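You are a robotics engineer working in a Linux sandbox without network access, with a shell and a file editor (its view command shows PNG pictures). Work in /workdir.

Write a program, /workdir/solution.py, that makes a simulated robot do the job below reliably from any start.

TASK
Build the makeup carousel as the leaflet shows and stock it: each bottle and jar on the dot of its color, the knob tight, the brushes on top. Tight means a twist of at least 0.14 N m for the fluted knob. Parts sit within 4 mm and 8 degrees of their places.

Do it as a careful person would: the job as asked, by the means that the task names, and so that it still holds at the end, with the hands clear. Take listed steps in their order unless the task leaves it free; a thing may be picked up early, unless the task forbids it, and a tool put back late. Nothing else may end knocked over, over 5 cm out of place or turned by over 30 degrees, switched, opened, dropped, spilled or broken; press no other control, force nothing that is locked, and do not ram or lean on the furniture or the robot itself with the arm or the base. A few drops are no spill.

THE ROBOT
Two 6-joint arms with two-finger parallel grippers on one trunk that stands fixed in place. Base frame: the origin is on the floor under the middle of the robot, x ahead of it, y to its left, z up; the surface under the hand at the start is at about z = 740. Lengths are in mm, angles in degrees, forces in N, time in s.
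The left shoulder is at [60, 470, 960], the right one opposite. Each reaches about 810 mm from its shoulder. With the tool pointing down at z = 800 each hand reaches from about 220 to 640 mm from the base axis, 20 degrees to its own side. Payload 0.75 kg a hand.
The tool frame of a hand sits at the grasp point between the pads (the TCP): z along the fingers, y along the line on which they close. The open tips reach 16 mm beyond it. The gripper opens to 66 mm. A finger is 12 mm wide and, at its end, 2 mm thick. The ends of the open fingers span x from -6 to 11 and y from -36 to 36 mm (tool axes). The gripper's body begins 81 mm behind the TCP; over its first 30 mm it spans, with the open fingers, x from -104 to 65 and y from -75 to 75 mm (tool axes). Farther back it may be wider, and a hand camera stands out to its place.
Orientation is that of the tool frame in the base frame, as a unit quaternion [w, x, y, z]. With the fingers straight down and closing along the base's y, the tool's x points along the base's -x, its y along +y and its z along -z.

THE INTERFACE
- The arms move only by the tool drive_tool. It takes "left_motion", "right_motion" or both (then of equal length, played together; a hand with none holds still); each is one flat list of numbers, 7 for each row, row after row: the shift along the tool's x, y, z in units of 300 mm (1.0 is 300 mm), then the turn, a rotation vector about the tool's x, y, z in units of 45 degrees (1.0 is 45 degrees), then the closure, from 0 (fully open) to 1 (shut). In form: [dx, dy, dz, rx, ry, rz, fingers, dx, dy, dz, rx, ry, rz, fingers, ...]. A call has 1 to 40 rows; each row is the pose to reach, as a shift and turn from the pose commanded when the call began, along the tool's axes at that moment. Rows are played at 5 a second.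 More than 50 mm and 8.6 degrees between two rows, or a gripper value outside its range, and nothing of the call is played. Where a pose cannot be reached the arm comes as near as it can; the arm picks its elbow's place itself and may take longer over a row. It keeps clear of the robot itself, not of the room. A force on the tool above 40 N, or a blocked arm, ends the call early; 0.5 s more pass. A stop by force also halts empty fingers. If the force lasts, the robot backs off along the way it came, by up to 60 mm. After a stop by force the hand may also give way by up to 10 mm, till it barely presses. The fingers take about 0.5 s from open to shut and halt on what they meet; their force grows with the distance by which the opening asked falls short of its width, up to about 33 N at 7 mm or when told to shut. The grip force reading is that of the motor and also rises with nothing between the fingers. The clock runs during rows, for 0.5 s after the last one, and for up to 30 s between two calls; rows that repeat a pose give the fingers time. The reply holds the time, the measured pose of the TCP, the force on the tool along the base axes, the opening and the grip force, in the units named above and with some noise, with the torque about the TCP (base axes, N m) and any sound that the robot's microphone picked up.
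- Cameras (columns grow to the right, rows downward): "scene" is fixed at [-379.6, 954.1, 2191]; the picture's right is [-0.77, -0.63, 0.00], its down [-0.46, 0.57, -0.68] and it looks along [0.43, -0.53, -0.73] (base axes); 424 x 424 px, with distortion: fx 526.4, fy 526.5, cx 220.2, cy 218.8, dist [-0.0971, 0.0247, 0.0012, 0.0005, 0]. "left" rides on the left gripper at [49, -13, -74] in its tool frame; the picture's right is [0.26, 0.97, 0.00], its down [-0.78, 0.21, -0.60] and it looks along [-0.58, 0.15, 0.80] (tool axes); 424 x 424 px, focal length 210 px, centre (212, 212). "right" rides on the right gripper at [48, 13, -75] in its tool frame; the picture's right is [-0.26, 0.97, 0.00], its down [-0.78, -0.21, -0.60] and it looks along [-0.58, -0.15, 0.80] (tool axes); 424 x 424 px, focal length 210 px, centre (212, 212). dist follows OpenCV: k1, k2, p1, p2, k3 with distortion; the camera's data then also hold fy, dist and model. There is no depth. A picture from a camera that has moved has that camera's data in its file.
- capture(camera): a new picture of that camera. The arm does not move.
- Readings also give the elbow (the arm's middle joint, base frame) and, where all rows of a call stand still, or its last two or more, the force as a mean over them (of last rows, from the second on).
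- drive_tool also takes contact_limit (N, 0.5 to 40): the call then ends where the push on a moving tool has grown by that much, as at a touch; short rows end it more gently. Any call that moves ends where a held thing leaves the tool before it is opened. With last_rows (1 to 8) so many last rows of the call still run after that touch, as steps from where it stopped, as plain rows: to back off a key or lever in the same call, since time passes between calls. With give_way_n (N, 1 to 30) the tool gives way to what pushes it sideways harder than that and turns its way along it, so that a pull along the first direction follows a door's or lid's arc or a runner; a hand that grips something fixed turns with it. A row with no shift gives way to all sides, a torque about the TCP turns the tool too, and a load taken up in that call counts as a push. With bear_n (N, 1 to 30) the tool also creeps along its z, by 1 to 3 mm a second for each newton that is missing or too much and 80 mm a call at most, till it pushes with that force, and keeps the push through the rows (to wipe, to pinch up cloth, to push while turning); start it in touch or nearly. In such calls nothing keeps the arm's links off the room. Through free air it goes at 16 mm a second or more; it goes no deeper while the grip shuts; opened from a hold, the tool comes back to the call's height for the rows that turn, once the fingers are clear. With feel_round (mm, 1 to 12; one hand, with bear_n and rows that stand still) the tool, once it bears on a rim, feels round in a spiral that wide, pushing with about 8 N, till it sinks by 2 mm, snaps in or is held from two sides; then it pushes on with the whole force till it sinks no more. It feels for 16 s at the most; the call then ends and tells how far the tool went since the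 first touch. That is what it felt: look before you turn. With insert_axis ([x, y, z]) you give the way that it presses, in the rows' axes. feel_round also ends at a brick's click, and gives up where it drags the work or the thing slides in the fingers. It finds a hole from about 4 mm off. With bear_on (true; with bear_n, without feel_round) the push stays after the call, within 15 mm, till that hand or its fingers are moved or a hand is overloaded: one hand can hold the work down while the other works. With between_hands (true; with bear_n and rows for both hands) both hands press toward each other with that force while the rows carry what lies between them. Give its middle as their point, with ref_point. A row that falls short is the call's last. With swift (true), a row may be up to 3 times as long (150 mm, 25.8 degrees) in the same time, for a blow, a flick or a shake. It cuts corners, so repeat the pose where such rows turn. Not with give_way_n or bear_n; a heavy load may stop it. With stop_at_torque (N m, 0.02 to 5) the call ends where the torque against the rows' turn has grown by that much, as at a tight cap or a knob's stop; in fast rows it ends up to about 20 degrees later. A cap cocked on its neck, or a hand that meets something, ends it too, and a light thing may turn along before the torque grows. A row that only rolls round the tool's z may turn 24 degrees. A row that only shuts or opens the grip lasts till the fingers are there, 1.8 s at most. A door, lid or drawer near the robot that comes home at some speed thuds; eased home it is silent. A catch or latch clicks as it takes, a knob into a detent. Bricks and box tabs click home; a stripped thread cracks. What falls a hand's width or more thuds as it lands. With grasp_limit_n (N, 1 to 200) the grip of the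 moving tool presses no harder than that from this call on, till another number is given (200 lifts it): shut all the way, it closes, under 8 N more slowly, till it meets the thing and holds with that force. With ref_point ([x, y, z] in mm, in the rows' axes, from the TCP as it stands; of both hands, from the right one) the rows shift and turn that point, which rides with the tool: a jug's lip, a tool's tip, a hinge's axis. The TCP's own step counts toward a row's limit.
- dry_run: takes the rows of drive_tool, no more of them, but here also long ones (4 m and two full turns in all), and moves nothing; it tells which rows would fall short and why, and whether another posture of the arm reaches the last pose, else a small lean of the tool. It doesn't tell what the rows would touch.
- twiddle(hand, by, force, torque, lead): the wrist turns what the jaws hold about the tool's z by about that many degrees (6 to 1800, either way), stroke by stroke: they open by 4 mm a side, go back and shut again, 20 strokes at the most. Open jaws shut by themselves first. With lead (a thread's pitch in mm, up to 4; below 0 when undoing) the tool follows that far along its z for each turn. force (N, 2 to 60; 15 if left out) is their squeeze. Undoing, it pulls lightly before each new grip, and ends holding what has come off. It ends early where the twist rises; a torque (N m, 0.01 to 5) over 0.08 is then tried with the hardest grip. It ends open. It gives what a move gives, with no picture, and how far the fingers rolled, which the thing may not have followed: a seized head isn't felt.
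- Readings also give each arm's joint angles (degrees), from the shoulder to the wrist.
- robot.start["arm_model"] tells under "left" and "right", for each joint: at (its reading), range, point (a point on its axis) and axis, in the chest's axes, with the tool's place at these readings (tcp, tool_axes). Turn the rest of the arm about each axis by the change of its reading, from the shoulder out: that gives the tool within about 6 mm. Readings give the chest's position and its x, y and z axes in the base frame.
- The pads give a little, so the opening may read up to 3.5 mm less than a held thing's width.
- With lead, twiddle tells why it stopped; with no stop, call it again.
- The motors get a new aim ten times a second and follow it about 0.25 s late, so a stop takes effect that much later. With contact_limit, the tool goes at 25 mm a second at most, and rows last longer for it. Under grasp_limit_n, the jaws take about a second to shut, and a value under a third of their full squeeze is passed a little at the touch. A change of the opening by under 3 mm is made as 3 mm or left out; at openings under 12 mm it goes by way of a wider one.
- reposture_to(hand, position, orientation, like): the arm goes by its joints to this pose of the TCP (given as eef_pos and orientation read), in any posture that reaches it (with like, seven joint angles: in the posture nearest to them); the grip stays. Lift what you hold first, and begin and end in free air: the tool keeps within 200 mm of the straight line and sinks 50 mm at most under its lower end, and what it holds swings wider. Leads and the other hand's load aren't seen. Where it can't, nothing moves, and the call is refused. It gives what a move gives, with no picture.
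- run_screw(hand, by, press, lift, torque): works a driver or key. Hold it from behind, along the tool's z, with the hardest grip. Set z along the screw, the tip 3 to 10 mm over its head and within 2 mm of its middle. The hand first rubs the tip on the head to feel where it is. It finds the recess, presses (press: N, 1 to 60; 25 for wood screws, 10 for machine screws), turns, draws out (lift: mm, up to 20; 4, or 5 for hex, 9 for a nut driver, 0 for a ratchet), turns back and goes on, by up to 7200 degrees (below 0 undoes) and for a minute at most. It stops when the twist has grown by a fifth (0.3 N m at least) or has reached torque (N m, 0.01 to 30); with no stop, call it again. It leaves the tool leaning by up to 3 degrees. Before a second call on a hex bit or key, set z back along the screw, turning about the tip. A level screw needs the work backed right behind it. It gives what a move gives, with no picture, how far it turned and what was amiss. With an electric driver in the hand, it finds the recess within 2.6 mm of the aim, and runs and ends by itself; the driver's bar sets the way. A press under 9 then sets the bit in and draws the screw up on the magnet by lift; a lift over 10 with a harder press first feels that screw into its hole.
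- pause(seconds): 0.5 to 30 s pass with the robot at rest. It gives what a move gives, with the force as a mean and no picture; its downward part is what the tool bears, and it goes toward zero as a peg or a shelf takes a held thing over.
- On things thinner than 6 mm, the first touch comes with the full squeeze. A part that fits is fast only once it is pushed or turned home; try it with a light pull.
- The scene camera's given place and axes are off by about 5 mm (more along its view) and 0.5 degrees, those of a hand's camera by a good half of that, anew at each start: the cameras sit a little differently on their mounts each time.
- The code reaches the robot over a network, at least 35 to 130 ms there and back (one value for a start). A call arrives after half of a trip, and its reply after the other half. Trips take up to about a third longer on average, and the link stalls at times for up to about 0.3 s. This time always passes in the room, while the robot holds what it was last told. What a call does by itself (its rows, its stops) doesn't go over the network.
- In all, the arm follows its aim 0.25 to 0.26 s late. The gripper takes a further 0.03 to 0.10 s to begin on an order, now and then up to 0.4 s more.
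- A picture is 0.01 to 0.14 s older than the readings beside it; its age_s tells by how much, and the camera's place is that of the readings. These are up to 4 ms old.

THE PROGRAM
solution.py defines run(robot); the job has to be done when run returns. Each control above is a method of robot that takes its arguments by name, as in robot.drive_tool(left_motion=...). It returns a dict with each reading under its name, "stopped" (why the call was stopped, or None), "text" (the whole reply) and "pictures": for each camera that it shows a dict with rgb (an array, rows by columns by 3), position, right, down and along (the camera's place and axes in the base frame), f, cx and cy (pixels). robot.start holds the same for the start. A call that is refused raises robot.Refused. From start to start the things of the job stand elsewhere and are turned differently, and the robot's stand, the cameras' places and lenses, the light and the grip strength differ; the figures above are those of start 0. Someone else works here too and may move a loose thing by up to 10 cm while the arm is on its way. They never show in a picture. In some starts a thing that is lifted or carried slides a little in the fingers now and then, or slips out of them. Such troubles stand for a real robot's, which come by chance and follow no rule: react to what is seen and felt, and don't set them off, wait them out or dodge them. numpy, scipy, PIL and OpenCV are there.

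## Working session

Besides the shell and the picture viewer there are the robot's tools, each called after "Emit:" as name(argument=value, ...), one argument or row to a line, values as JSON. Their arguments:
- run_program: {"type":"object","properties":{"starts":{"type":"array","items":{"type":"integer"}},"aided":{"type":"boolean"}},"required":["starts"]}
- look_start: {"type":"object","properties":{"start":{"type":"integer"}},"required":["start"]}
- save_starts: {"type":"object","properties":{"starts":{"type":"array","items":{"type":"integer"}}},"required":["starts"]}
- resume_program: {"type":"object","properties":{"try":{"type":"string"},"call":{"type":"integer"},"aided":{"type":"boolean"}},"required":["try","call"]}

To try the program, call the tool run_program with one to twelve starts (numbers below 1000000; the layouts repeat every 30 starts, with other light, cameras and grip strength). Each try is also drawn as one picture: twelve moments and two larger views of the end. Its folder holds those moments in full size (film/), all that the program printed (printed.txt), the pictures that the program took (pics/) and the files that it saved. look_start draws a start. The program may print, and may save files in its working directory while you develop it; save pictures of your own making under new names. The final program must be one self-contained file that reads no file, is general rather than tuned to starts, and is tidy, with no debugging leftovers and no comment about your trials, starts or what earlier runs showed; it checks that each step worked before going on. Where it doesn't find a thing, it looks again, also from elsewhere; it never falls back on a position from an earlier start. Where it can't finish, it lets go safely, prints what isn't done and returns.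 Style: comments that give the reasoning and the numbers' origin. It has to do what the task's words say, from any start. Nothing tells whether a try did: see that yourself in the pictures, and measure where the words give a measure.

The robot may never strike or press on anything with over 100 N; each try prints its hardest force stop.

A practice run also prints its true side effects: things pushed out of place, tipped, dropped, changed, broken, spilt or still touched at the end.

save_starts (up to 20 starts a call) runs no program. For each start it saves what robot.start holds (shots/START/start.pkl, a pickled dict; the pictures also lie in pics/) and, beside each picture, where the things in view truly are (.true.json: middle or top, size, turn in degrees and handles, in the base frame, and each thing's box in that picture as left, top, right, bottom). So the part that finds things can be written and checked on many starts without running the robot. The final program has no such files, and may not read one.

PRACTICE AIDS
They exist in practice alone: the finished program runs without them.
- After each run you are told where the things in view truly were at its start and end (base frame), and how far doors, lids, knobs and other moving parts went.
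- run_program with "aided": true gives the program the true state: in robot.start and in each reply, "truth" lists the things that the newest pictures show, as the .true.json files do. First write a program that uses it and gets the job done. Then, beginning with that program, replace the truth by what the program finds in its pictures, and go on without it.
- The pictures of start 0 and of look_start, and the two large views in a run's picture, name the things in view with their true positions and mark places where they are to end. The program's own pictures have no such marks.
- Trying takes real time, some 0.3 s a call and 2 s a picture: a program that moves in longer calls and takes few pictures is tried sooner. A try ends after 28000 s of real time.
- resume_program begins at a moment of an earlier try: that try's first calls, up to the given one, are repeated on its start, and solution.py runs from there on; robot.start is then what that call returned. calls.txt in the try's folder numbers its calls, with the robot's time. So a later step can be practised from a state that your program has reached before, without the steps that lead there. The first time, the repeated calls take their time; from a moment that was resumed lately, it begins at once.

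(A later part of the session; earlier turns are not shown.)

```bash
                    break
        raise Trouble("the %s does not go into its place" % thing.name)

    def lower(self, arm, seat):
        """Lowers the load until the seat bears it. Where it sticks, it is eased, and turned a little."""
        for stalls, wiggle in enumerate((0, 0, 1.2, -1.2, 2.4, -2.4)):
            height = goal = self.height(arm, seat)
            while 1.5 < height < goal + 3.5:
                goal = max(height - 10, -2.1)
                T = spun(self.at(arm, seat, goal), wiggle, carry(seat.T, arm.held.kind.lead))
                arm.line(T, 5, free=False)
                height = self.height(arm, seat)
                self.log("lowered", round(goal), offset(seat.T, arm.held.T), arm.reply[arm.side + "_force"])
            if height < 3.5 or (seat.host is None and stalls):
                break
            arm.line(self.at(arm, seat, height + 3), 6, free=False)
            self.aim(arm, seat)
        arm.relax()

    def release(self, arm, T, parent=None):
        """Lets go of the load, which is then at T, and rises clear of it."""
        thing, arm.held = arm.held, None
        thing.put(T, parent)
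        arm.open_to(thing.kind.grip.width + 9)
        arm.line(raised(arm.T, max(thing.depth(arm.T), 0) + 21), 12)

    def set_down(self, arm, seat):
        """Sets the load on the table."""
        seat = self.bring(arm, seat)
        arm.line(self.at(arm, seat, 6), 10)
        self.lower(arm, seat)
        self.release(arm, pose((*arm.held.spot, seat.T[2, 3]), seat.T[:3, :3]))

    def insert(self, arm, seat):
        """Puts the load into a seat. Returns the seat, as it was turned."""
        seat = self.bring(arm, seat)
        try:
            self.enter(arm, seat)
            self.lower(arm, seat)
            lie, _ = self.see_pressing(arm, seat)
            # What sticks in the last part of the way drops home as the fingers open.
            if askew(lie) or lie[2] > min(seat.inside, 10):
                raise Trouble("the %s sticks" % arm.held.name)
        except Trouble:
            if arm.grips:
                raise
            # It has left the fingers right over its seat. The check will show where it went.
        self.release(arm, seat.T, seat.host)
        return seat


def askew(lie):
    """Whether a part lies too far aside or leans too much to be in its seat."""
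    return norm(lie[:2]) > 4 or norm(lie[3:5]) > 7
E
cat > ../src/l_job.py <<'E'


# -------------------------------------------------------------------------------- the job

COMFORT = 4.0   # plans that cost more are at the edge of the reach: the thing is moved nearer first
THREAD = 6.9    # how far above the deck the knob rests on the stud before it is turned
STROKE = 150    # how far the wrist rolls each way to turn the knob
TIGHT = 0.2     # N m: the 0.14 that is asked for, and twice the error of the wrist's measure


class Job(Hands):
    """The steps of the leaflet."""

    def __init__(self, robot):
        super().__init__(robot)
        self.tight = False

    def persist(self, step, thing, *details):
        """Does a step; after a trouble, puts things in order, looks again and tries anew."""
        for attempt in range(7):
            try:
                if attempt:
                    self.recover(thing, attempt)
                return step(thing, *details)
            except Trouble as trouble:
                print("Try %d with the %s: %s." % (attempt + 1, thing.name, trouble))
                self.seen()
        raise Trouble("the %s would not go into its place" % thing.name)

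    def recover(self, thing, attempt):
        for arm in self.arms:
            # A divider is hard to put back, so every other time it stays in the hand.
            if not (arm.grips and thing.home and attempt % 2):
                self.empty(arm)
        loose = thing.parent if thing.parent and thing.parent is getattr(thing.home, "host", None) else thing
        if loose.parent is None and not self.find_again(loose):
            raise Trouble("the %s is not to be found" % loose.name)

    def empty(self, arm):
        """Frees a hand, whether it still has its load or has lost it."""
        thing = arm.held
        if thing and not arm.grips:
            if thing.home and norm(thing.spot - thing.home.T[:2, 3]) < 30:
                self.release(arm, thing.home.T, thing.home.host)
            else:
                self.release(arm, upright(*thing.spot, TABLE_Z, yaw_of(thing.T)))
        elif thing and thing.home:
            self.insert(arm, thing.home)
        elif thing:
            seats = (seat for seat in self.planner.parking(thing, arm, arm) if self.planner.best_turn(arm, seat))
            seat = next(seats, None)
            if seat is None:
                raise Trouble("there is no place to put the " + thing.name)
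            self.set_down(arm, seat)

    def stow(self, thing, seat=None):
        """Puts a thing elsewhere on the table; with a seat, where an arm can take it on to that."""
        way = self.planner.stowage(thing, seat)
        if way is None:
            # Its nearest neighbour may be what hems it in.
            others = [t for t in self.world.loose() if t is not thing and t.kind not in (FOOT, EMPTY_RACK)]
            for other in sorted(others, key=lambda t: norm(t.spot - thing.spot) - t.kind.radius)[:2]:
                if self.planner.stowage(other):
                    self.persist(self.stow, other)
                    break
            raise Trouble("there is no way to move the " + thing.name)
        plan, parking = way
        self.log("stow", thing.name, plan.arm.side, round(plan.cost, 1), parking.T[:2, 3], round(180 - lean_of(plan.grasp)))
        self.pick(thing, plan)
        self.set_down(plan.arm, parking)

    def prepare(self, thing, seat):
        """A plan that takes a thing to a seat, after standing it up or moving it nearer if need be."""
        for _ in range(2):
            if thing.lies:
                self.stow(thing, seat)
        plan = None if thing.lies else self.planner.plan(thing, seat)
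        if thing.parent is None and (plan is None or plan.cost > COMFORT):
            self.stow(thing, seat)
            plan = self.planner.plan(thing, seat)
        if plan is None:
            raise Trouble("neither arm can bring the %s to its place" % thing.name)
        self.log("plan", thing.name, plan.arm.side, round(plan.cost, 1), round(180 - lean_of(plan.grasp)))
        return plan

    def place_foot(self, foot):
        """Clears a site that both arms reach well, and slides the foot there."""
        spot, blockers = self.planner.site()
        for thing in blockers:
            self.persist(self.stow, thing)
        if norm(spot - foot.spot) > 1:
            seat = Seat(None, upright(*spot, TABLE_Z))
            plan = self.planner.plan(foot, seat, lift=30)
            if plan is None:
                raise Trouble("neither arm can move the foot")
            arm = plan.arm
            self.pick(foot, plan)
            try:
                # An outstretched arm cannot lift it, but takes off some of its weight.
                seat = self.planner.best_turn(arm, seat, lift=30) or seat
                arm.line(raised(arm.T, 4), 4, free=False)
                arm.line(self.at(arm, seat, 4), 7, free=False)
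                arm.line(self.at(arm, seat, 0), 4, free=False)
                self.log("slid", offset(seat.T, foot.T), arm.reply[arm.side + "_force"])
            finally:
                self.release(arm, upright(*foot.spot, TABLE_Z, yaw_of(foot.T)))
            if not self.spot(foot, arm.look(), 8) or norm(spot - foot.spot) > 15:
                raise Trouble("the foot has not come along")
        self.planner.keep_clear = [(foot.spot, TURNTABLE.radius + 25)]

    def check_foot(self, arm, foot):
        """Looks at the foot with the arm whose load is going to hide it."""
        if not self.spot(foot, self.view(arm, foot.T[:3, 3], 260), 8):
            if not self.find_again(foot):
                raise Trouble("the foot is not to be found")
            self.persist(self.place_foot, foot)
            raise Trouble("the foot had been moved")

    def fit(self, thing, seat):
        """Takes a thing, from wherever it is, into its seat, and checks that it is there."""
        arm = thing.parent if thing.parent in self.arms else self.planner.nearer_arm(thing.spot)
        if thing.seat is None:
            if arm.held is None:
                plan = self.prepare(thing, seat)
                arm = plan.arm
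                if seat.guide.kind is FOOT and thing.parent is None:
                    self.check_foot(arm, seat.guide)
                self.pick(thing, plan)
            thing.seat = self.insert(arm, seat)
        self.check_seated(arm, thing)

    def check_seated(self, arm, thing):
        seat, amiss = thing.seat, []
        for turned in (None, 60, -60):
            picture = arm.look() if turned is None else self.view(arm, thing.ball[0], 210, turned)
            verdict = self.see_seated(thing, picture)
            if verdict is True:
                return
            amiss += [] if verdict is None else [verdict]
        thing.seat = None
        if len(amiss) > 1:
            thing.put(amiss[-1], seat.host)
            raise Trouble("the %s does not sit right" % thing.name)
        thing.put(upright(*thing.spot, TABLE_Z))
        if self.find_again(thing):
            raise Trouble("the %s has fallen onto the table" % thing.name)
        thing.seat = seat
        thing.put(seat.T, seat.host)
        print("The %s was put in its place, but cannot be made out there." % thing.name)

    def fit_all(self, things, seats):
        """Fills seats with things that are all alike."""
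        things, seats = list(things), list(seats)
        while things:
            plans = [[self.planner.plan(thing, seat) for seat in seats] for thing in things]
            costs = np.array([[plan.cost if plan else 100 for plan in row] for row in plans])
            # Of the best pairing, the hardest pair that has a plan goes first, while there is room.
            i, j = max(zip(*linear_sum_assignment(costs)), key=lambda pair: costs[pair] % 100)
            thing = things.pop(i)
            self.persist(self.fit, thing, seats.pop(j))
            self.mark(thing.name)

    def pockets(self, turntable):
        """The pocket for each kind of bottle and jar, by the colour of its dot."""
        tints = self.world.dot_colours([p for arm in self.arms for p in self.gauge(arm, turntable)])
        if any(tint is None for tint in tints):
            raise Trouble("not all dots are to be seen")
        self.log("dots", np.array(tints).ravel())
        seats = {}
        for kinds in (JARS, LACQUERS, [PERFUME], FOUNDATIONS):
            order = [i for i, (_, name) in enumerate(POCKETS) if kinds[0].name.endswith(name)]
            if len(order) == 2:
                # 1 if the two dots differ just as the two paints do, -1 if the other way round.
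                paints = np.subtract(*(PAINTS[kind.name.split()[0]] for kind in kinds))
                sign = (tints[order[0]] - tints[order[1]]) @ paints / (paints @ paints)
                self.log("order", round(sign, 2))
                if abs(sign) < 0.3:
                    raise Trouble("two dots look alike")
                order = order if sign > 0 else order[::-1]
            for kind, i in zip(kinds, order):
                seats[kind] = Seat(turntable, upright(*POCKETS[i][0], FLOOR), kind.period, POCKET_TOP - FLOOR, turntable)
        return seats

    @contextlib.contextmanager
    def braced(self, arm):
        """An arm pinches a divider meanwhile, so that the carousel cannot turn."""
        divider, grasp = self.planner.brace(arm)
        self.travel(arm, divider.T @ grasp @ pose((0, 0, -70)))
        arm.open_to(OPEN)
        self.spot(self.world.one(TURNTABLE), arm.look())
        arm.open_to(BRACE_GAP)
        try:
            arm.line(divider.T @ grasp @ pose((0, 0, -25)), 10)
            arm.line(divider.T @ grasp, 6)
            arm.settle(divider.T @ grasp, PAD, (2, 2, 3, 3, 3, 3), 2)
            arm.shut()
            self.log("brace", arm.gap, 180 - lean_of(grasp))
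            if not 1.2 < arm.gap < 6:
                raise Trouble("the fingers missed the divider")
            yield
        finally:
            arm.open_to(BRACE_GAP)
            arm.line(divider.T @ grasp @ pose((0, 0, -70)), 10)

    def knob_height(self, knob, picture):
        """Sees how far above the deck the knob is on its stud."""
        deck, fits = knob.parent, []
        # Screwing down in a hand that stays put, the knob may draw the column and the deck up.
        seen = picture.camera @ self.world.sight(deck, picture, 4, (5, 5, 3, 0.5, 0.5, 4)).T
        deck.slide(seen)
        for height in (-1, 3, THREAD):
            knob.local = upright(0, 0, DECK_FLOOR + height)
            fits.append(self.world.sight(knob, picture, 1, (0.5, 0.5, 2, 0.5, 0.5, 5)))
        fit = max(fits, key=evidence)
        z = (picture.camera @ fit.T)[2, 3]
        knob.local = upright(0, 0, z - deck.T[2, 3])
        self.log("knob", round(z - seen[2, 3] - DECK_FLOOR, 1), round(fit.match, 2), round(seen[2, 3] - deck.T[2, 3], 1))
        if fit.match < 0.5:
            raise Trouble("the knob is not on its stud")
        return z - seen[2, 3] - DECK_FLOOR

    def stroke(self, arm, friction, step):
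        """Turns the knob as far as the wrist goes. Returns whether it has become tight."""
        twists = [0]
        while arm.aim[5] < STROKE:
            # Once it bears on the deck, the twist grows by up to 0.025 N m a degree.
            twists.append(arm.roll(arm.aim[5] + (4 if twists[-1] > 0.07 else step)) - friction)
            self.log("twist", round(arm.aim[5]), round(twists[-1], 2))
            # A weak grip may slip before it gets to TIGHT, and then keeps its twist a long way.
            if min(twists[-2:]) > TIGHT or min(twists[-6:]) > TIGHT - 0.035:
                return True
        return False

    def tighten(self, knob):
        helper, arm = self.arms

        def on_knob(above):
            q = arm.reading_for(leaning(carry(knob.T, UP * (KNOB.grip.points[0][2] + PAD[2] + above)), 0, 0))
            return arm.calibration.tool(np.r_[q[:5], -STROKE])

        self.park(arm)
        with self.braced(helper):
            self.travel(arm, on_knob(45))
            arm.open_to(KNOB.grip.width + 18)
            try:
                friction = np.median([arm.roll(angle - STROKE) for angle in range(10, 80, 10)])
                self.log("friction", round(friction, 3))
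                arm.roll(-STROKE)
                height = self.knob_height(knob, arm.look())
                arm.line(on_knob(0), 8)
                for _ in range(16):   # twice as many strokes as the thread is long
                    arm.settle(on_knob(0), PAD * (0, 0, 1), (1.7, 1.7, 3, 1.5, 1.5, 10), 3)
                    arm.shut()
                    tight = self.stroke(arm, friction, 43 if height > 2.5 else 12)
                    arm.roll(arm.q[5])
                    if tight:   # this seats the column, in case it was drawn up
                        arm.line(raised(arm.T, -4), 4, free=False)
                        arm.relax()
                    arm.open_to(KNOB.grip.width + 14)
                    arm.roll(-STROKE)
                    height = self.knob_height(knob, arm.look())
                    if tight and height < 1.5:
                        knob.seat, self.tight = knob.seat._replace(local=knob.local), True
                        return
                raise Trouble("the knob does not get tight")
            finally:
                arm.open_to(KNOB.grip.width + 14)
                arm.line(raised(arm.T, 45), 12)
                self.park(arm)

    def find_kit(self):
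        for aside in (0, 20, -20):
            try:
                return self.survey(aside)
            except Trouble as trouble:
                print("Looking over the table: %s." % trouble)
        raise Trouble("the kit is not all to be found")

    def build(self):
        self.find_kit()
        self.mark("survey")
        one, every = self.world.one, self.world.all
        foot, turntable, column, deck = one(FOOT), one(TURNTABLE), one(COLUMN), one(DECK)
        self.persist(self.place_foot, foot)
        self.mark("foot")
        self.fit_all(every(RING), [Seat(foot, upright(0, 0, 14), 0, 37, foot, 2.6)])
        # Turned so that the left hand can later hold a divider with an easy wrist.
        yaw = heading(SHOULDER["left"][:2] - foot.spot) - 52 - yaw_of(foot.T)
        self.fit_all([turntable], [Seat(foot, upright(0, 0, 26, yaw), 90, 25, foot, 2.6)])
        for kind, seat in self.persist(self.pockets, turntable).items():
            self.fit_all(every(kind), [seat])
        self.fit_all([column], [Seat(turntable, upright(0, 0, FLOOR), 90, 32, turntable)])
        self.fit_all(every(DIVIDER), [Seat(turntable, upright(0, 0, 0, yaw) @ upright(60.5, 0, FLOOR), 360, 100, turntable)
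                                      for yaw in range(0, 360, 90)])
        self.fit_all([deck], [Seat(column, upright(0, 0, 102), 90, 5, turntable)])
        self.fit_all(every(KNOB), [Seat(deck, upright(0, 0, DECK_FLOOR + THREAD), 0, 7.2, deck)])
        self.persist(self.tighten, one(KNOB))
        self.mark("tight")
        self.fit_all(every(BRUSH), [Seat(deck, upright(*at, DECK_FLOOR), 0, 13, deck) for at in CUPS])
        for brush in every(BRUSH):   # a hand may have brushed against one of the earlier ones
            self.persist(self.fit, brush, brush.seat)

    def leave(self):
        """Empties both hands and takes them clear."""
        for arm in self.arms:
            try:
                self.empty(arm)
            except Trouble:
                if arm.held:   # straight down, onto whatever is there
                    with contextlib.suppress(Trouble):
                        self.lower(arm, Seat(None, pose((*arm.held.spot, TABLE_Z), arm.held.T[:3, :3])))
                    self.release(arm, arm.held.T)
        for arm in self.arms:
            if self.world.table:
                self.park(arm)

    def undone(self):
        """What is not done yet."""
        parts = [t.name for t in self.world.things if t.seat is None and t.kind not in (FOOT, EMPTY_RACK)]
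        return ["the %s is not in its place" % name for name in parts] + ["the knob is not tight"] * (not self.tight)


def run(robot):
    job = Job(robot)
    for phase in (job.build, job.leave):
        try:
            phase()
        except Trouble as trouble:
            print("Giving up: %s." % trouble)
    print("Not done: " + "; ".join(job.undone()) + "." if job.undone() else "The carousel is built and stocked.")
E
cat > p.py <<'E'
from ed import *
edit('src/j_plan.py',
('''        the cost, the divider and the tool's pose in its frame."""''','''        the divider and the tool's pose in its frame."""'''),
('''        return min(offers, key=lambda offer: offer[0])

    def route''','''        return min(offers, key=lambda offer: offer[0])[1:]

    def route'''))
edit('src/g_arm.py',
('''            self.note(self.robot.drive_tool(**{self.side + "_motion": np.ravel(rows).tolist()}, **options))
''','''            try:
                self.note(self.robot.drive_tool(**{self.side + "_motion": np.ravel(rows).tolist()}, **options))
            except self.robot.Refused as refusal:
                raise Trouble("a move was refused (%s)" % refusal)
'''))
E
python3 p.py
cat > ../dev/spy.py <<'E'
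import pickle, time, io, os, sys
np.set_printoptions(linewidth=200,suppress=True,precision=2)
class Spy:
    def __init__(s,robot):
        s._r=robot;s.start=robot.start;s.Refused=robot.Refused;s.n=0;s.f=open('log.pkl','wb');s.put(('start',{},robot.start))
    def put(s,x): pickle.dump(x,s.f);s.f.flush()
    def __getattr__(s,name):
        f=getattr(s._r,name)
        def call(**kw):
            r=f(**kw);s.n+=1;s.put((name,kw,r));return r
        return call
def _kinds():
    return {('%s%d'%(k.name,k is EMPTY_RACK)):k for k in KIT+[DIVIDER,EMPTY_RACK]}
def save_state(obj,robot):
    class P(pickle.Pickler):
        def persistent_id(s,o):
            if o is robot: return 'robot'
            if isinstance(o,Kind): return '%s%d'%(o.name,o is EMPTY_RACK)
            if isinstance(o,type) and globals().get(o.__name__) is o and o.__module__==Kind.__module__: return 'class '+o.__name__
    f=io.BytesIO();P(f).dump(obj);return f.getvalue()
def load_state(b,robot):
    class U(pickle.Unpickler):
        def persistent_load(s,k): return robot if k=='robot' else globals()[k[6:]] if k.startswith('class ') else _kinds()[k]
    return U(io.BytesIO(b)).load()
def harness(robot,body):
    import builtins,traceback,resource
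    robot=Spy(robot);t0=time.time();count=collections.Counter();out=open('log.txt','w');said=[]
    def log(*a): builtins.print(robot.n,*a,file=out,flush=True)
    def say(*a): log('SAY',*a);said.append(' '.join(map(str,(robot.n,*a))))
    globals()['print']=say
    Eyes.log=lambda s,*a:log(*a)
    def mark(s,k):
        count[k]+=1;k+=str(count[k]);robot.put({k:(robot.n,save_state(s,robot))})
        log('MARK',k,round(time.time()-t0),round(time.process_time()),resource.getrusage(0).ru_maxrss//1000)
    Eyes.mark=mark
    def seen(s): robot.capture(camera='scene');s.mark('trouble')
    Eyes.seen=seen
    try: body(robot)
    except Exception as e: log(traceback.format_exc());said.append('END %r %s'%(e,[f.name for f in traceback.extract_tb(e.__traceback__)][2:]))
    builtins.print(*[s[:160] for s in said[-7:]],sep='\n')
E
cat > ../dev/full.py <<'E'
_run=run
def run(robot): harness(robot,_run)
E
cat > p.py <<'E'
from ed import *
edit('tools/lib.py',("def load(run): return dict(pickle.load(open(f'/workdir/runs/{run}/log.pkl','rb')),n=int(run.split('start')[1]))",
'''def load(run):
    f=open(f'/workdir/runs/{run}/log.pkl','rb');x=pickle.load(f);n=int(run.split('start')[1])
    if isinstance(x,dict): return dict(x,n=n)
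    L=dict(log=[x],states={},base=0,n=n)
    while 1:
        try: x=pickle.load(f)
        except Exception: return L
        L['states'].update(x) if isinstance(x,dict) else L['log'].append(x)'''))
edit('tools/rs.py',('Hands.log','Eyes.log'),('Hands.mark','Eyes.mark'),('lambda arm:(P.extend(tour(arm))','lambda arm,a=0:(P.extend(tour(arm))'),('h.survey()','h.survey(0)'))
edit('tools/dry.py',
("s.keep_clear=[];","s.tight=False;"),
("    def survey(s): return []\n","    def survey(s,a): pass\n    def seen(s): raise\n    def gauge(s,arm,t):\n        for a in(50,-50): s.view(arm,t.T[:3,3],220,a)\n        return []\n"),
("    def shut(s,f=0): s.open_to(0)","    def shut(s,f=0): s.open_to(0)\n    def relax(s): pass"),
("def roll(s,a): pass","def roll(s,a): return 0"),
("    def release(s,arm,seat): super().release(arm,seat);arm.width=4","    def release(s,arm,*a): super().release(arm,*a);arm.width=4\n    def see_pressing(s,*a): return np.zeros(6),0"),
("    def recover(s,thing): raise\n",""),
("def stroke(s,arm)","def stroke(s,*a)"),
("if __name__","World.dot_colours=lambda s,p:[np.array(PAINTS[k]) for k in 'yellow teal purple red blue tan brown'.split()[::1]]\nif __name__"))
E
python3 p.py; python3 build.py full; export OMP_NUM_THREADS=1; (python3 rs.py 0 2 4 6 8 10 12 14 16 18 20 22 24 26 28 > ../v/rs_a.txt 2>&1 &) ; python3 rs.py 1 3 5 7 9 11 13 15 17 19 21 23 25 27 29 > ../v/rs_b.txt 2>&1; sleep 20; cat ../v/rs_a.txt ../v/rs_b.txt | cut -c1-200
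```

```text
2410 lines
0  shift [-5.19 -3.6 ] -0.4 max 1.6 turntable yaw [] [('brush', array([260., 263.])), ('brush', array([259.,  82.])), ('brush', array([324., 402.])), ('brush', array([432., 422.]))] 25
2  shift [-6.84 -2.19] -0.5 max 1.5 column yaw [] [('brush', array([498., 226.])), ('brush', array([313., 418.])), ('brush', array([296., 149.])), ('brush', array([404., 201.]))] 25
4  shift [-1.62 -3.75] -0.5 max 1.9 brush yaw [] [('brush', array([345., 500.])), ('brush', array([318., 260.])), ('brush', array([460., 477.]))] 23
6  shift [-3.96  0.59] 0.0 max 0.8 teal jar yaw [] [('brush', array([309., 506.])), ('brush', array([242., 191.])), ('brush', array([265., 303.])), ('brush', array([253., 446.]))] 20
8  shift [-5.37 -3.41] -0.5 max 1.1 foot yaw [] [('brush', array([393., 574.])), ('brush', array([405., 228.])), ('brush', array([367., 298.])), ('brush', array([385., 427.]))] 23
10  shift [-3.26 -1.83] 0.1 max 1.2 column yaw [('brown foundation', -3)] [('brush', array([328., 609.])), ('brush', array([265., 380.])), ('brush', array([408., 575.]))] 20
12  shift [4.48 1.21] 0.4 max 1.9 turntable yaw [] [('brush', array([243., 197.])), ('brush', array([300., 495.])), ('brush', array([310., 363.])), ('brush', array([310., 229.]))] 22
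14 not found: turntable shift [-5.38  3.34] 0.2 max 0.8 yellow jar yaw [] [('rack', array([ 550., -300.])), ('brush', array([349., 596.])), ('brush', array([298., 348.])), ('brush', array([492., 546.]
16  shift [3.52 2.16] 0.4 max 1.8 teal jar yaw [] [('brush', array([267., 299.])), ('brush', array([245., 160.])), ('brush', array([381., 622.])), ('brush', array([258., 437.]))] 22
18  shift [-1.98 -2.91] -0.2 max 0.8 foot yaw [] [('brush', array([343.,  88.])), ('brush', array([398., 560.])), ('brush', array([278., 456.]))] 21
20  shift [-3.98  0.04] -0.1 max 1.1 perfume yaw [] [('brush', array([289., 541.])), ('brush', array([332., 638.]))] 22
22  shift [1.84 1.04] 0.1 max 1.3 purple lacquer yaw [] [('brush', array([405., 265.])), ('brush', array([393., 624.])), ('brush', array([289., 313.])), ('brush', array([303., 407.]))] 22
24  shift [-3.13 -0.7 ] 0.2 max 1.6 tan foundation yaw [] [('brush', array([245., 163.])), ('brush', array([212., 534.])), ('brush', array([355., 631.]))] 20
26  shift [-1.22 -4.  ] -0.6 max 0.9 yellow jar yaw [] [('brush', array([332., 115.])), ('brush', array([293., 338.])), ('brush', array([458., 636.])), ('brush', array([411., 504.]))] 20
28  shift [-2.57 -3.59] -0.3 max 1.2 turntable yaw [('deck', 4), ('brown foundation', -3)] [('brush', array([372., 601.])), ('brush', array([553., 182.])), ('brush', array([432., 187.])), ('brush', ar
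1  shift [-1.27 -7.28] -1.3 max 0.7 purple lacquer yaw [] [('brush', array([269., 341.])), ('brush', array([217., 619.])), ('brush', array([239., 132.])), ('brush', array([220., 482.]))] 30
3  shift [ 2.74 -0.98] -0.2 max 1.4 column yaw [] [('brush', array([228., 105.])), ('brush', array([388., 448.])), ('brush', array([309., 444.]))] 27
5  shift [ 9.37 -0.32] -0.3 max 1.0 teal jar yaw [] [('brush', array([250., 586.])), ('brush', array([223., 442.])), ('brush', array([278., 330.]))] 21
7  shift [ 0.35 -0.01] 0.1 max 0.8 foot yaw [] [('brush', array([267., 529.])), ('brush', array([266., 290.])), ('brush', array([264.,  72.])), ('brush', array([390., 199.]))] 21
9  shift [-2.58 -2.99] -0.4 max 0.8 turntable yaw [] [('brush', array([253., 507.])), ('brush', array([264., 643.])), ('brush', array([253., 403.]))] 24
11  shift [-3.53  2.16] 0.4 max 1.0 teal jar yaw [] [('brush', array([289., 662.])), ('brush', array([288., 358.])), ('brush', array([479., 206.]))] 23
13  shift [ 1.25 -2.38] -0.4 max 1.0 foot yaw [] [('brush', array([236., 350.])), ('brush', array([308., 631.])), ('brush', array([407., 608.])), ('brush', array([264., 449.]))] 22
15  shift [-4.92 -5.74] -0.6 max 1.5 brush yaw [] [('brush', array([354., 558.])), ('brush', array([265., 415.]))] 23
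17  shift [ 3.51 -2.  ] -0.2 max 1.5 turntable yaw [] [('brush', array([210., 376.])), ('brush', array([229., 648.])), ('brush', array([519., 200.])), ('brush', array([386., 306.]))] 23
19  shift [-1.46  1.38] -0.1 max 1.6 foot yaw [] [('brush', array([423., 563.])), ('brush', array([334., 452.]))] 22
21  shift [-3.24 -3.19] -0.6 max 1.1 foot yaw [] [('brush', array([295., 493.])), ('brush', array([308., 573.])), ('brush', array([410., 354.])), ('brush', array([296., 404.]))] 23
23  shift [-2.98 -6.  ] -0.9 max 1.6 column yaw [] [('brush', array([239., 487.])), ('brush', array([246., 380.])), ('brush', array([404., -29.])), ('brush', array([424., 540.]))] 21
25  shift [3.06 1.79] 0.5 max 0.8 foot yaw [] [('brush', array([236., 319.])), ('brush', array([229., 552.])), ('brush', array([220., 459.])), ('brush', array([215., 395.]))] 22
27  shift [ 7.77 -4.65] -0.6 max 0.6 yellow jar yaw [] [('brush', array([221., 472.])), ('brush', array([236., 408.])), ('brush', array([251., 297.]))] 22
29  shift [5.77 2.82] 0.5 max 1.1 turntable yaw [] [('brush', array([251., 212.])), ('brush', array([319., 171.])), ('brush', array([281., 343.])), ('brush', array([436., 167.]))] 20
```

```bash
cd /workdir; ls; wc -l src/*.py; ls tools dev
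```

```text
dev
pics
runs
shots
solution.py
src
start0
tools
v
   116 src/a_head.py
   133 src/b_shape.py
   201 src/c_parts.py
   198 src/d_view.py
    87 src/e_kin.py
    89 src/f_cal.py
   177 src/g_arm.py
   189 src/h_find.py
   235 src/i_world.py
   279 src/j_plan.py
   330 src/k_hands.py
   330 src/l_job.py
  2364 total
dev:
e1.py
e2.py
e3.py
e4.py
e5.py
e6.py
e7.py
e8.py
full.py
knob.py
spy.py
survey.py
sv.py

tools:
ba.py
base0.py
bench.py
build.py
c1.py
c2.py
c3.py
c4.py
c5.py
c6.py
c7.py
c8.py
cal16left.pkl
cal_008_start16.pkl
cal_008_start18.pkl
dry.py
ed.py
jumps.py
lib.py
m_cal.py
m_cp.py
m_err.py
m_err2.py
m_parts.py
m_parts2.py
m_tt.py
maps.py
mont.py
opt.py
p.py
rec.py
rs.py
shapefit.py
t1.py
t10.py
t11.py
t12.py
t13.py
t14.py
t2.py
t3.py
t4.py
t5.py
t6.py
t7.py
t8.py
t9.py
tt.pkl
```

```bash
cd /workdir; cat src/a_head.py src/b_shape.py src/c_parts.py
```

```text
"""Builds and stocks the makeup carousel.

Units are mm, degrees and N. Poses are 4x4 matrices in the base frame unless a name says
otherwise; a part's own frame has its origin in the middle of its underside, z up.
"""
import collections
import contextlib
import functools
import itertools

import cv2
import numpy as np
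from scipy.optimize import linear_sum_assignment
from scipy.spatial.transform import Rotation

TABLE_Z = 740.0
UP = np.array([0.0, 0.0, 1.0])


# ------------------------------------------------------------------------------ geometry

def turn(axis, degrees):
    """Rotation matrix about axis 0, 1 or 2."""
    c, s = np.cos(np.radians(degrees)), np.sin(np.radians(degrees))
    i, j = (axis + 1) % 3, (axis + 2) % 3
    R = np.eye(3)
    R[i, i], R[i, j], R[j, i], R[j, j] = c, -s, s, c
    return R


def pose(position=(0, 0, 0), R=None):
    T = np.eye(4)
    T[:3, 3] = position
    if R is not None:
        T[:3, :3] = R
    return T


def upright(x, y, z, yaw=0.0):
    return pose((x, y, z), turn(2, yaw))


def inverse(T):
    return pose(-T[:3, :3].T @ T[:3, 3], T[:3, :3].T)


def carry(T, points):
    return np.asarray(points, float) @ T[:3, :3].T + T[:3, 3]


def nudge(d):
    """The pose for a shift d[:3] and a rotation vector d[3:] in degrees."""
    return pose(d[:3], cv2.Rodrigues(np.radians(np.asarray(d[3:], float)))[0])


def offset(A, B):
    """The d for which A @ nudge(d) is B."""
    D = inverse(A) @ B
    return np.r_[D[:3, 3], Rotation.from_matrix(D[:3, :3]).as_rotvec(degrees=True)]


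def transfer(T):
    """The matrix that turns a nudge of the frame T into the same nudge of the frame T is given in."""
    R, (x, y, z) = T[:3, :3], np.radians(T[:3, 3])
    return np.block([[R, np.array([[0, -z, y], [z, 0, -x], [-y, x, 0]]) @ R], [np.zeros((3, 3)), R]])


def firmness(spreads, about=np.eye(4)):
    """Inverse covariance of a part's pose, from six spreads that hold in the frame `about` of it."""
    A = transfer(inverse(about)) / np.array(spreads, float)[:, None]
    return A.T @ A


def shifted(T, by):
    return pose(by) @ T


def raised(T, by):
    return shifted(T, UP * by)


def spun(T, degrees, pivot=None):
    """The pose T, turned about the vertical through a point (its own origin, if none is given)."""
    pivot = T[:3, 3] if pivot is None else np.asarray(pivot, float)
    return upright(*pivot, degrees) @ shifted(T, -pivot)


def unturned(T):
    """The frame at the origin of T that has the base's axes, given in the frame T."""
    return pose(R=T[:3, :3].T)


def yaw_of(T):
    return np.degrees(np.arctan2(T[1, 0], T[0, 0]))


def lean_of(T):
    return np.degrees(np.arccos(np.clip(T[2, 2], -1, 1)))


def wrap(angle, period=360.0):
    return (angle + period / 2) % period - period / 2


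def heading(v):
    return np.degrees(np.arctan2(v[1], v[0]))


def norm(v):
    return float(np.linalg.norm(v))


def unit(v):
    v = np.asarray(v, float)
    return v / np.maximum(np.linalg.norm(v, axis=-1, keepdims=True), 1e-9)


# -------------------------------------------------------------------------------- shapes

# What is known of the colour on the inner side of an edge, as a direction in RGB.
CUES = collections.defaultdict(lambda: (0, 0, 0), white=(1, 1, 1), black=(-1, -1, -1), red=(1, -1, 0),
                               pink=(1, -1, 0), teal=(-1, 1, 0), blue=(-1, 0, 1), purple=(0, -1, 1),
                               **dict.fromkeys(("gold", "yellow", "tan", "brown", "bristle"), (1, 0, -1)))


class Shape:
    """A part as the camera sees it: points on its edges, and painted solids that can hide them."""

    def __init__(self, spacing=1.93):
        self.spacing = spacing
        self.marks = np.zeros((0, 9))   # point, tangent (the inner side on its left), cue
        self.flanks = []
        self.solids = []

    def _mark(self, points, tangents, paint):
        columns = np.broadcast_arrays(points, tangents, np.array(CUES[paint], float))
        self.marks = np.vstack([self.marks, np.hstack(columns)])

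    def line(self, a, b, paint=None):
        a, b = np.array(a, float), np.array(b, float)
        n = max(1, round(norm(b - a) / self.spacing))
        self._mark(a + np.outer((np.arange(n) + 0.5) / n, b - a), unit(b - a), paint)

    def loop(self, corners, z, paint=None, hole=False):
        corners = list(corners[::-1] if hole else corners)
        for a, b in zip(corners, corners[1:] + corners[:1]):
            self.line((*a, z), (*b, z), paint)

    def circle(self, r, z, paint=None, at=(0, 0), hole=False):
        n = max(10, round(2 * np.pi * r / self.spacing))
        a = np.arange(n) * 2 * np.pi / n
        ring = np.c_[np.cos(a), np.sin(a), 0 * a]
        self._mark(ring * r + (*at, z), np.cross(UP, ring) * (-1 if hole else 1), paint)

    def flank(self, r0, z0, r1, z1, paint=None, at=(0, 0)):
        """The outline of a cone's or cylinder's side, which moves with the viewpoint."""
        self.flanks.append((r0, z0, r1, z1, CUES[paint], np.array([*at, 0.0])))

    def solid(self, paint, outer, bore=None):
        self.solids.append((paint, outer, bore))

    def barrel(self, paint, r, z0, z1, at=(0, 0), bore=None):
        self.flank(r, z0, r, z1, paint, at)
        self.solid(paint, prism(polygon(r, at), z0, z1), bore and prism(polygon(bore * 1.01, at), z0 - 1, z1 + 1))

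    def block(self, paint, corners, z0, z1):
        self.loop(corners, z1)
        for c in corners:
            self.line((*c, z0), (*c, z1))
        self.solid(paint, prism(corners, z0, z1))

    def edges(self, eye):
        """All edge points for a viewpoint in the part's frame, hidden ones included."""
        marks, below = [self.marks], None
        for r0, z0, r1, z1, cue, at in self.flanks:
            e = eye - at
            slope = (r1 - r0) / (z1 - z0)
            spread = np.arccos(np.clip((r0 + slope * (e[2] - z0)) / max(norm(e[:2]), 1e-6), -1, 1))
            n = max(1, round((z1 - z0) / self.spacing))
            t = (np.arange(n)[:, None] + 0.5) / n
            for way in (1, -1):
                angle = np.arctan2(e[1], e[0]) + way * spread
                out = np.array([np.cos(angle), np.sin(angle), 0])
                a, b = at + out * r0 + UP * z0, at + out * r1 + UP * z1
                # Seen from inside the cone's shadow, the side has no outline.
                tangent = unit(b - a) * way * (0.15 < spread < np.pi - 0.15)
                marks.append(np.hstack(np.broadcast_arrays(a + t * (b - a), tangent, np.array(cue, float))))
                if below and below[:2] == (r0, z0):   # between two sides, it runs along their ridge
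                    angles = np.arctan2(e[1], e[0]) + way * np.arange(below[2], spread, self.spacing / r0)
                    ring = np.c_[np.cos(angles), np.sin(angles), 0 * angles]
                    marks.append(np.c_[at + ring * r0 + UP * z0, np.cross(UP, ring), np.tile(cue, (len(ring), 1))])
            below = (r1, z1, spread)
        return np.vstack(marks)

    def cast(self, points, eye, margin=0.0):
        """For each point, the solid that the eye sees on the way to it (-1 for none) and how far
        that is along the way from the point (0) to the eye (1)."""
        which, where = np.full(len(points), -1), np.zeros(len(points))
        for k, (_, outer, bore) in enumerate(self.solids):
            near, far = crossing(outer, points, eye, -margin)
            i = np.flatnonzero(far > near)
            if bore is not None and len(i):
                enter, leave = crossing(bore, points[i], eye, margin)
                far[i] = np.where(leave < far[i], far[i], np.minimum(enter, far[i]))
            seen = far > np.maximum(near, where)
            which[seen], where[seen] = k, far[seen]
        return which, where

    def hides(self, points, eye):
        return self.cast(points, eye, 0.2)[0] >= 0

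    def distance(self, points):
        """How far each point lies outside the part, at the least."""
        return np.min([outside(outer, points) if bore is None else
                       np.maximum(outside(outer, points), -outside(bore, points))
                       for _, outer, bore in self.solids], 0)


def polygon(r, at=(0, 0)):
    n = 24 if r < 40 else 48
    a = np.arange(n) * 2 * np.pi / n
    return np.c_[np.cos(a), np.sin(a)] * r + at


def rectangle(length, width, at=(0, 0), yaw=0):
    corners = np.array([(-1, -1), (1, -1), (1, 1), (-1, 1)]) * (length / 2, width / 2) + at
    return corners @ turn(2, yaw)[:2, :2].T


def prism(corners, z0, z1, R=np.eye(3)):
    """A convex prism as rows (normal, distance) of its faces; corners run anticlockwise."""
    corners = np.asarray(corners, float)
    sides = unit(np.roll(corners, -1, 0) - corners)
    normals = np.c_[sides[:, 1], -sides[:, 0], 0 * sides[:, 0]]
    distances = np.r_[(normals[:, :2] * corners).sum(1), z1, -z0]
    return np.c_[np.vstack([normals, UP, -UP]) @ R.T, distances]


def outside(faces, points):
    return (points @ faces[:, :3].T - faces[:, 3]).max(1)


def crossing(faces, points, eye, margin):
    """From where to where (0 to 1) the way from each point to the eye is inside a convex solid."""
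    start = points @ faces[:, :3].T - faces[:, 3] - margin
    fall = start - (faces[:, :3] @ eye - faces[:, 3] - margin)
    t = start / np.where(np.abs(fall) < 1e-9, 1e-9, fall)
    entering = fall > -1e-9
    return np.where(entering, t, 0).max(1).clip(0), np.where(entering, 1, t).min(1).clip(None, 1)


# --------------------------------------------------------------------------------- parts
# All sizes were measured in close-up pictures of the hand cameras.

def foot_shape():
    s = Shape(2.93)
    s.circle(72.5, 14)
    s.solid("gold", prism(polygon(72.5), 0, 14))
    s.barrel("steel", 8, 14, 49)
    s.circle(5.4, 52)
    return s


def ring_shape():
    s = Shape()
    s.barrel("steel", 28, 1, 12, bore=8.55)
    s.circle(28, 1)
    s.circle(28, 12)
    s.circle(8.55, 12, hole=True)
    return s


# The turntable's pockets: the middle, the kind of thing that fits, and the pocket's turn.
POCKETS = [((36.55, 72.6), "jar"), ((72.6, 36.55), "jar"), ((72.6, -36.55), "lacquer"), ((36.55, -72.6), "lacquer"),
           ((-54.1, -56.0), "perfume"), ((-36.55, 72.6), "foundation"), ((-72.6, 36.55), "foundation")]
FLOOR, POCKET_TOP = 5.0, 19.0   # heights on the turntable


def turntable_shape():
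    s = Shape(2.93)
    s.circle(113, 20.2, "white")
    s.circle(109.25, 20.2, "white", hole=True)
    s.solid("white", prism(polygon(113), 0, 20.2), prism(polygon(109.9), FLOOR - 0.5, 99))
    for at, kind in POCKETS:
        if kind in ("jar", "lacquer"):
            inner, outer = (20.65, 23.75) if kind == "jar" else (15.5, 18.65)
            s.circle(outer, POCKET_TOP, "white", at)
            s.circle(inner, POCKET_TOP - 1, "white", at, hole=True)
            outer, inner = polygon(outer, at), polygon(inner * 1.01, at)
        else:
            sizes = ((48.0, 25.3), (55.0, 32.8)) if kind == "perfume" else ((29.3, 29.3), (36.9, 36.9))
            inner, outer = (rectangle(*size, at) for size in sizes)
            s.loop(outer, POCKET_TOP, "white")
            s.loop(inner, POCKET_TOP - 1, "white", hole=True)
        s.solid("white", prism(outer, FLOOR, POCKET_TOP), prism(inner, 0, 99))
        s.circle(10.8, FLOOR + 0.3, "black", at)
    for yaw, y in itertools.product(range(0, 360, 90), (4.8, -4.8)):
        wall = rectangle(24.5, 1.85, (97.2, y), yaw)
        s.loop(wall, 20.3, "white")
        s.solid("white", prism(wall, FLOOR, 20.3))
    s.loop(rectangle(24, 24), 36.2)
    s.solid("white", prism(rectangle(24, 24), FLOOR, 36.2))
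    return s


def jar_shape(paint):
    s = Shape()
    s.barrel(paint, 19.9, 3, 28.5)
    s.circle(19.9, 3, paint)
    s.circle(19.8, 28.5)
    s.barrel(None, 20.1, 28.5, 39.5)   # the lid's side mirrors whatever is near
    s.solid("steel", prism(polygon(20.1), 39.5, 40))
    s.circle(20.1, 40)
    return s


def lacquer_shape(paint):
    s = Shape()
    s.barrel(paint, 15, 1, 37)
    s.circle(15, 1, paint)
    s.circle(15, 37)
    s.solid(paint, prism(polygon(11), 37, 40))
    s.barrel("black", 8.08, 41.7, 74)
    s.circle(8.08, 41.7, "black")
    s.circle(8.08, 74)
    return s


def bottle_shape(paint, length, width, shoulder, cap, top):
    s = Shape()
    s.block(paint, rectangle(length, width), 1, shoulder)
    s.loop(rectangle(length, width), 1, paint)
    s.barrel(cap, 9.2, shoulder, top)
    s.circle(9.2, top)
    return s


def column_shape():
    s = Shape()
    s.block("white", rectangle(32, 32), 0, 102.3)
    s.loop(rectangle(32, 32), 0)
    s.block("white", rectangle(16, 16), 102.3, 106.3)
    s.barrel("steel", 4, 106.3, 122)
    s.circle(4, 122)
    for yaw, y in itertools.product(range(0, 360, 90), (3.9, -3.9)):
        s.block("white", rectangle(7, 3.2, (19.5, y), yaw), 0, 98)
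    return s


PLATE = np.array([(-44, 0), (44, 0), (44, 50), (7.9, 100), (-44, 100)], float)   # x and z; tall side at -x


def add_divider(s, T=np.eye(4)):
    for y in (-2, 2):
        corners = carry(T, np.insert(PLATE, 1, y, axis=1))
        for a, b in zip(corners, np.roll(corners, -1, 0)):
            s.line(a, b)
    faces = prism(PLATE, -2, 2, T[:3, :3] @ turn(0, 90))
    faces[:, 3] += faces[:, :3] @ T[:3, 3]
    s.solid("pink", faces)
    return s


RACK_SLOTS = [upright(0, 42 - 28 * i, 4, 180 * i) for i in range(4)]


def rack_shape(dividers=()):
    s = Shape(2.93)
    s.block("rack", rectangle(104.3, 116.4), 0, 19.75)
    s.loop(rectangle(104.3, 116.4), 0)
    for T in dividers:
        add_divider(s, T)
    return s


CUPS = [48.3 * turn(2, 45 + 90 * i)[:2, 0] for i in range(4)]
DECK_FLOOR = 6.9


def deck_shape():
    s = Shape(2.93)
    s.circle(69, 1, "pink")
    s.circle(69.5, DECK_FLOOR)
    s.loop(rectangle(16.8, 16.8), DECK_FLOOR, hole=True)
    s.solid("pink", prism(polygon(69.5), 0, DECK_FLOOR), prism(rectangle(16.8, 16.8), -1, 9))
    for at in CUPS:
        s.barrel("pink", 15.7, DECK_FLOOR, 19.2, at, bore=12.4)
        s.circle(15.4, 20.7, at=at)
        s.circle(12.4, 19.9, at=at, hole=True)
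    return s


def knob_shape():
    s = Shape(1.47)
    s.barrel(None, 8.7, 0, 20)   # the hub and the flutes mirror whatever is near
    s.circle(8.7, 0)
    s.barrel(None, 14.7, 20, 34)
    s.circle(14.4, 20)
    s.solid("gold", prism(polygon(11.9), 34, 37))
    s.circle(11.9, 37)
    return s


def brush_shape():
    s = Shape()
    s.barrel("black", 11.5, 1.2, 30.7)
    s.circle(11.5, 1.2, "black")
    s.barrel(None, 11.8, 30.7, 41.3)   # the ferrule mirrors whatever is near
    s.circle(11.8, 30.7)
    s.circle(11.9, 41.3)
    head = ((11.5, 41.3), (15.9, 56), (17.3, 61.5), (14.9, 68.5))
    for low, high in zip(head, head[1:]):
        s.flank(*low, *high, "bristle")
    s.circle(*head[-1])
    for r, z0, z1 in ((11.5, 41.3, 48), (13.5, 48, 56), (15.9, 56, 65), (14.9, 65, 68.5)):
        s.solid("bristle", prism(polygon(r), z0, z1))
    return s


# A finger's corners in the tool's frame, y counted from half the gap: the four of its tip,
# then the same four at its root (near the camera or far, inner or outer).
FINGER = np.array([(7.1, 0.6, 17.1), (-2.8, 0.6, 17.1), (7.1, 3.6, 17.1), (-2.8, 3.6, 17.1),
                   (23, 7.9, -54), (-29, 7.9, -54), (20.6, 36.7, -54), (-29, 30, -54)])


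def fingers(gap):
    return [(FINGER + (0, gap / 2, 0)) * (1, way, 1) for way in (1, -1)]


def fingers_shape(gap):
    """The edges with which the open fingers stand out against the room."""
    s = Shape(1.47)
    for way, c in zip((1, -1), fingers(gap)):
        run = [c[2] + 0.38 * (c[6] - c[2]), c[2], c[0], c[1], c[1] + 0.8 * (c[5] - c[1])][::way]
        for a, b in zip(run, run[1:]):
            if norm(a - b) > 5:
                s.line(a, b, "black")
    return s


@functools.cache
def hand_balls(side, gap):
    """Balls (middle and radius, in the tool's frame) that fill a hand, up to its wrist."""
    share = np.linspace(0, 1, 12)[:, None, None] ** 1.5
    edges = np.vstack([(c[:4] + share * (c[4:] - c[:4])).reshape(-1, 3) for c in fingers(gap)])
    body = ([(0, y, -83, 23) for y in np.linspace(-56, 56, 7)]   # the rail
            + [(x, way * (gap / 2 + 20), -54, 17) for x in (-12, 8) for way in (1, -1)]   # the fingers' roots
            + [(54, 13 * MIRROR[side], -80, 16), (-80, -8, -120, 28), (-80, 8, -120, 28)]   # cameras
            + [(0, 0, z, 38) for z in (-125, -160, -200)])
    return np.vstack([np.c_[edges, np.zeros(len(edges))], body])
```

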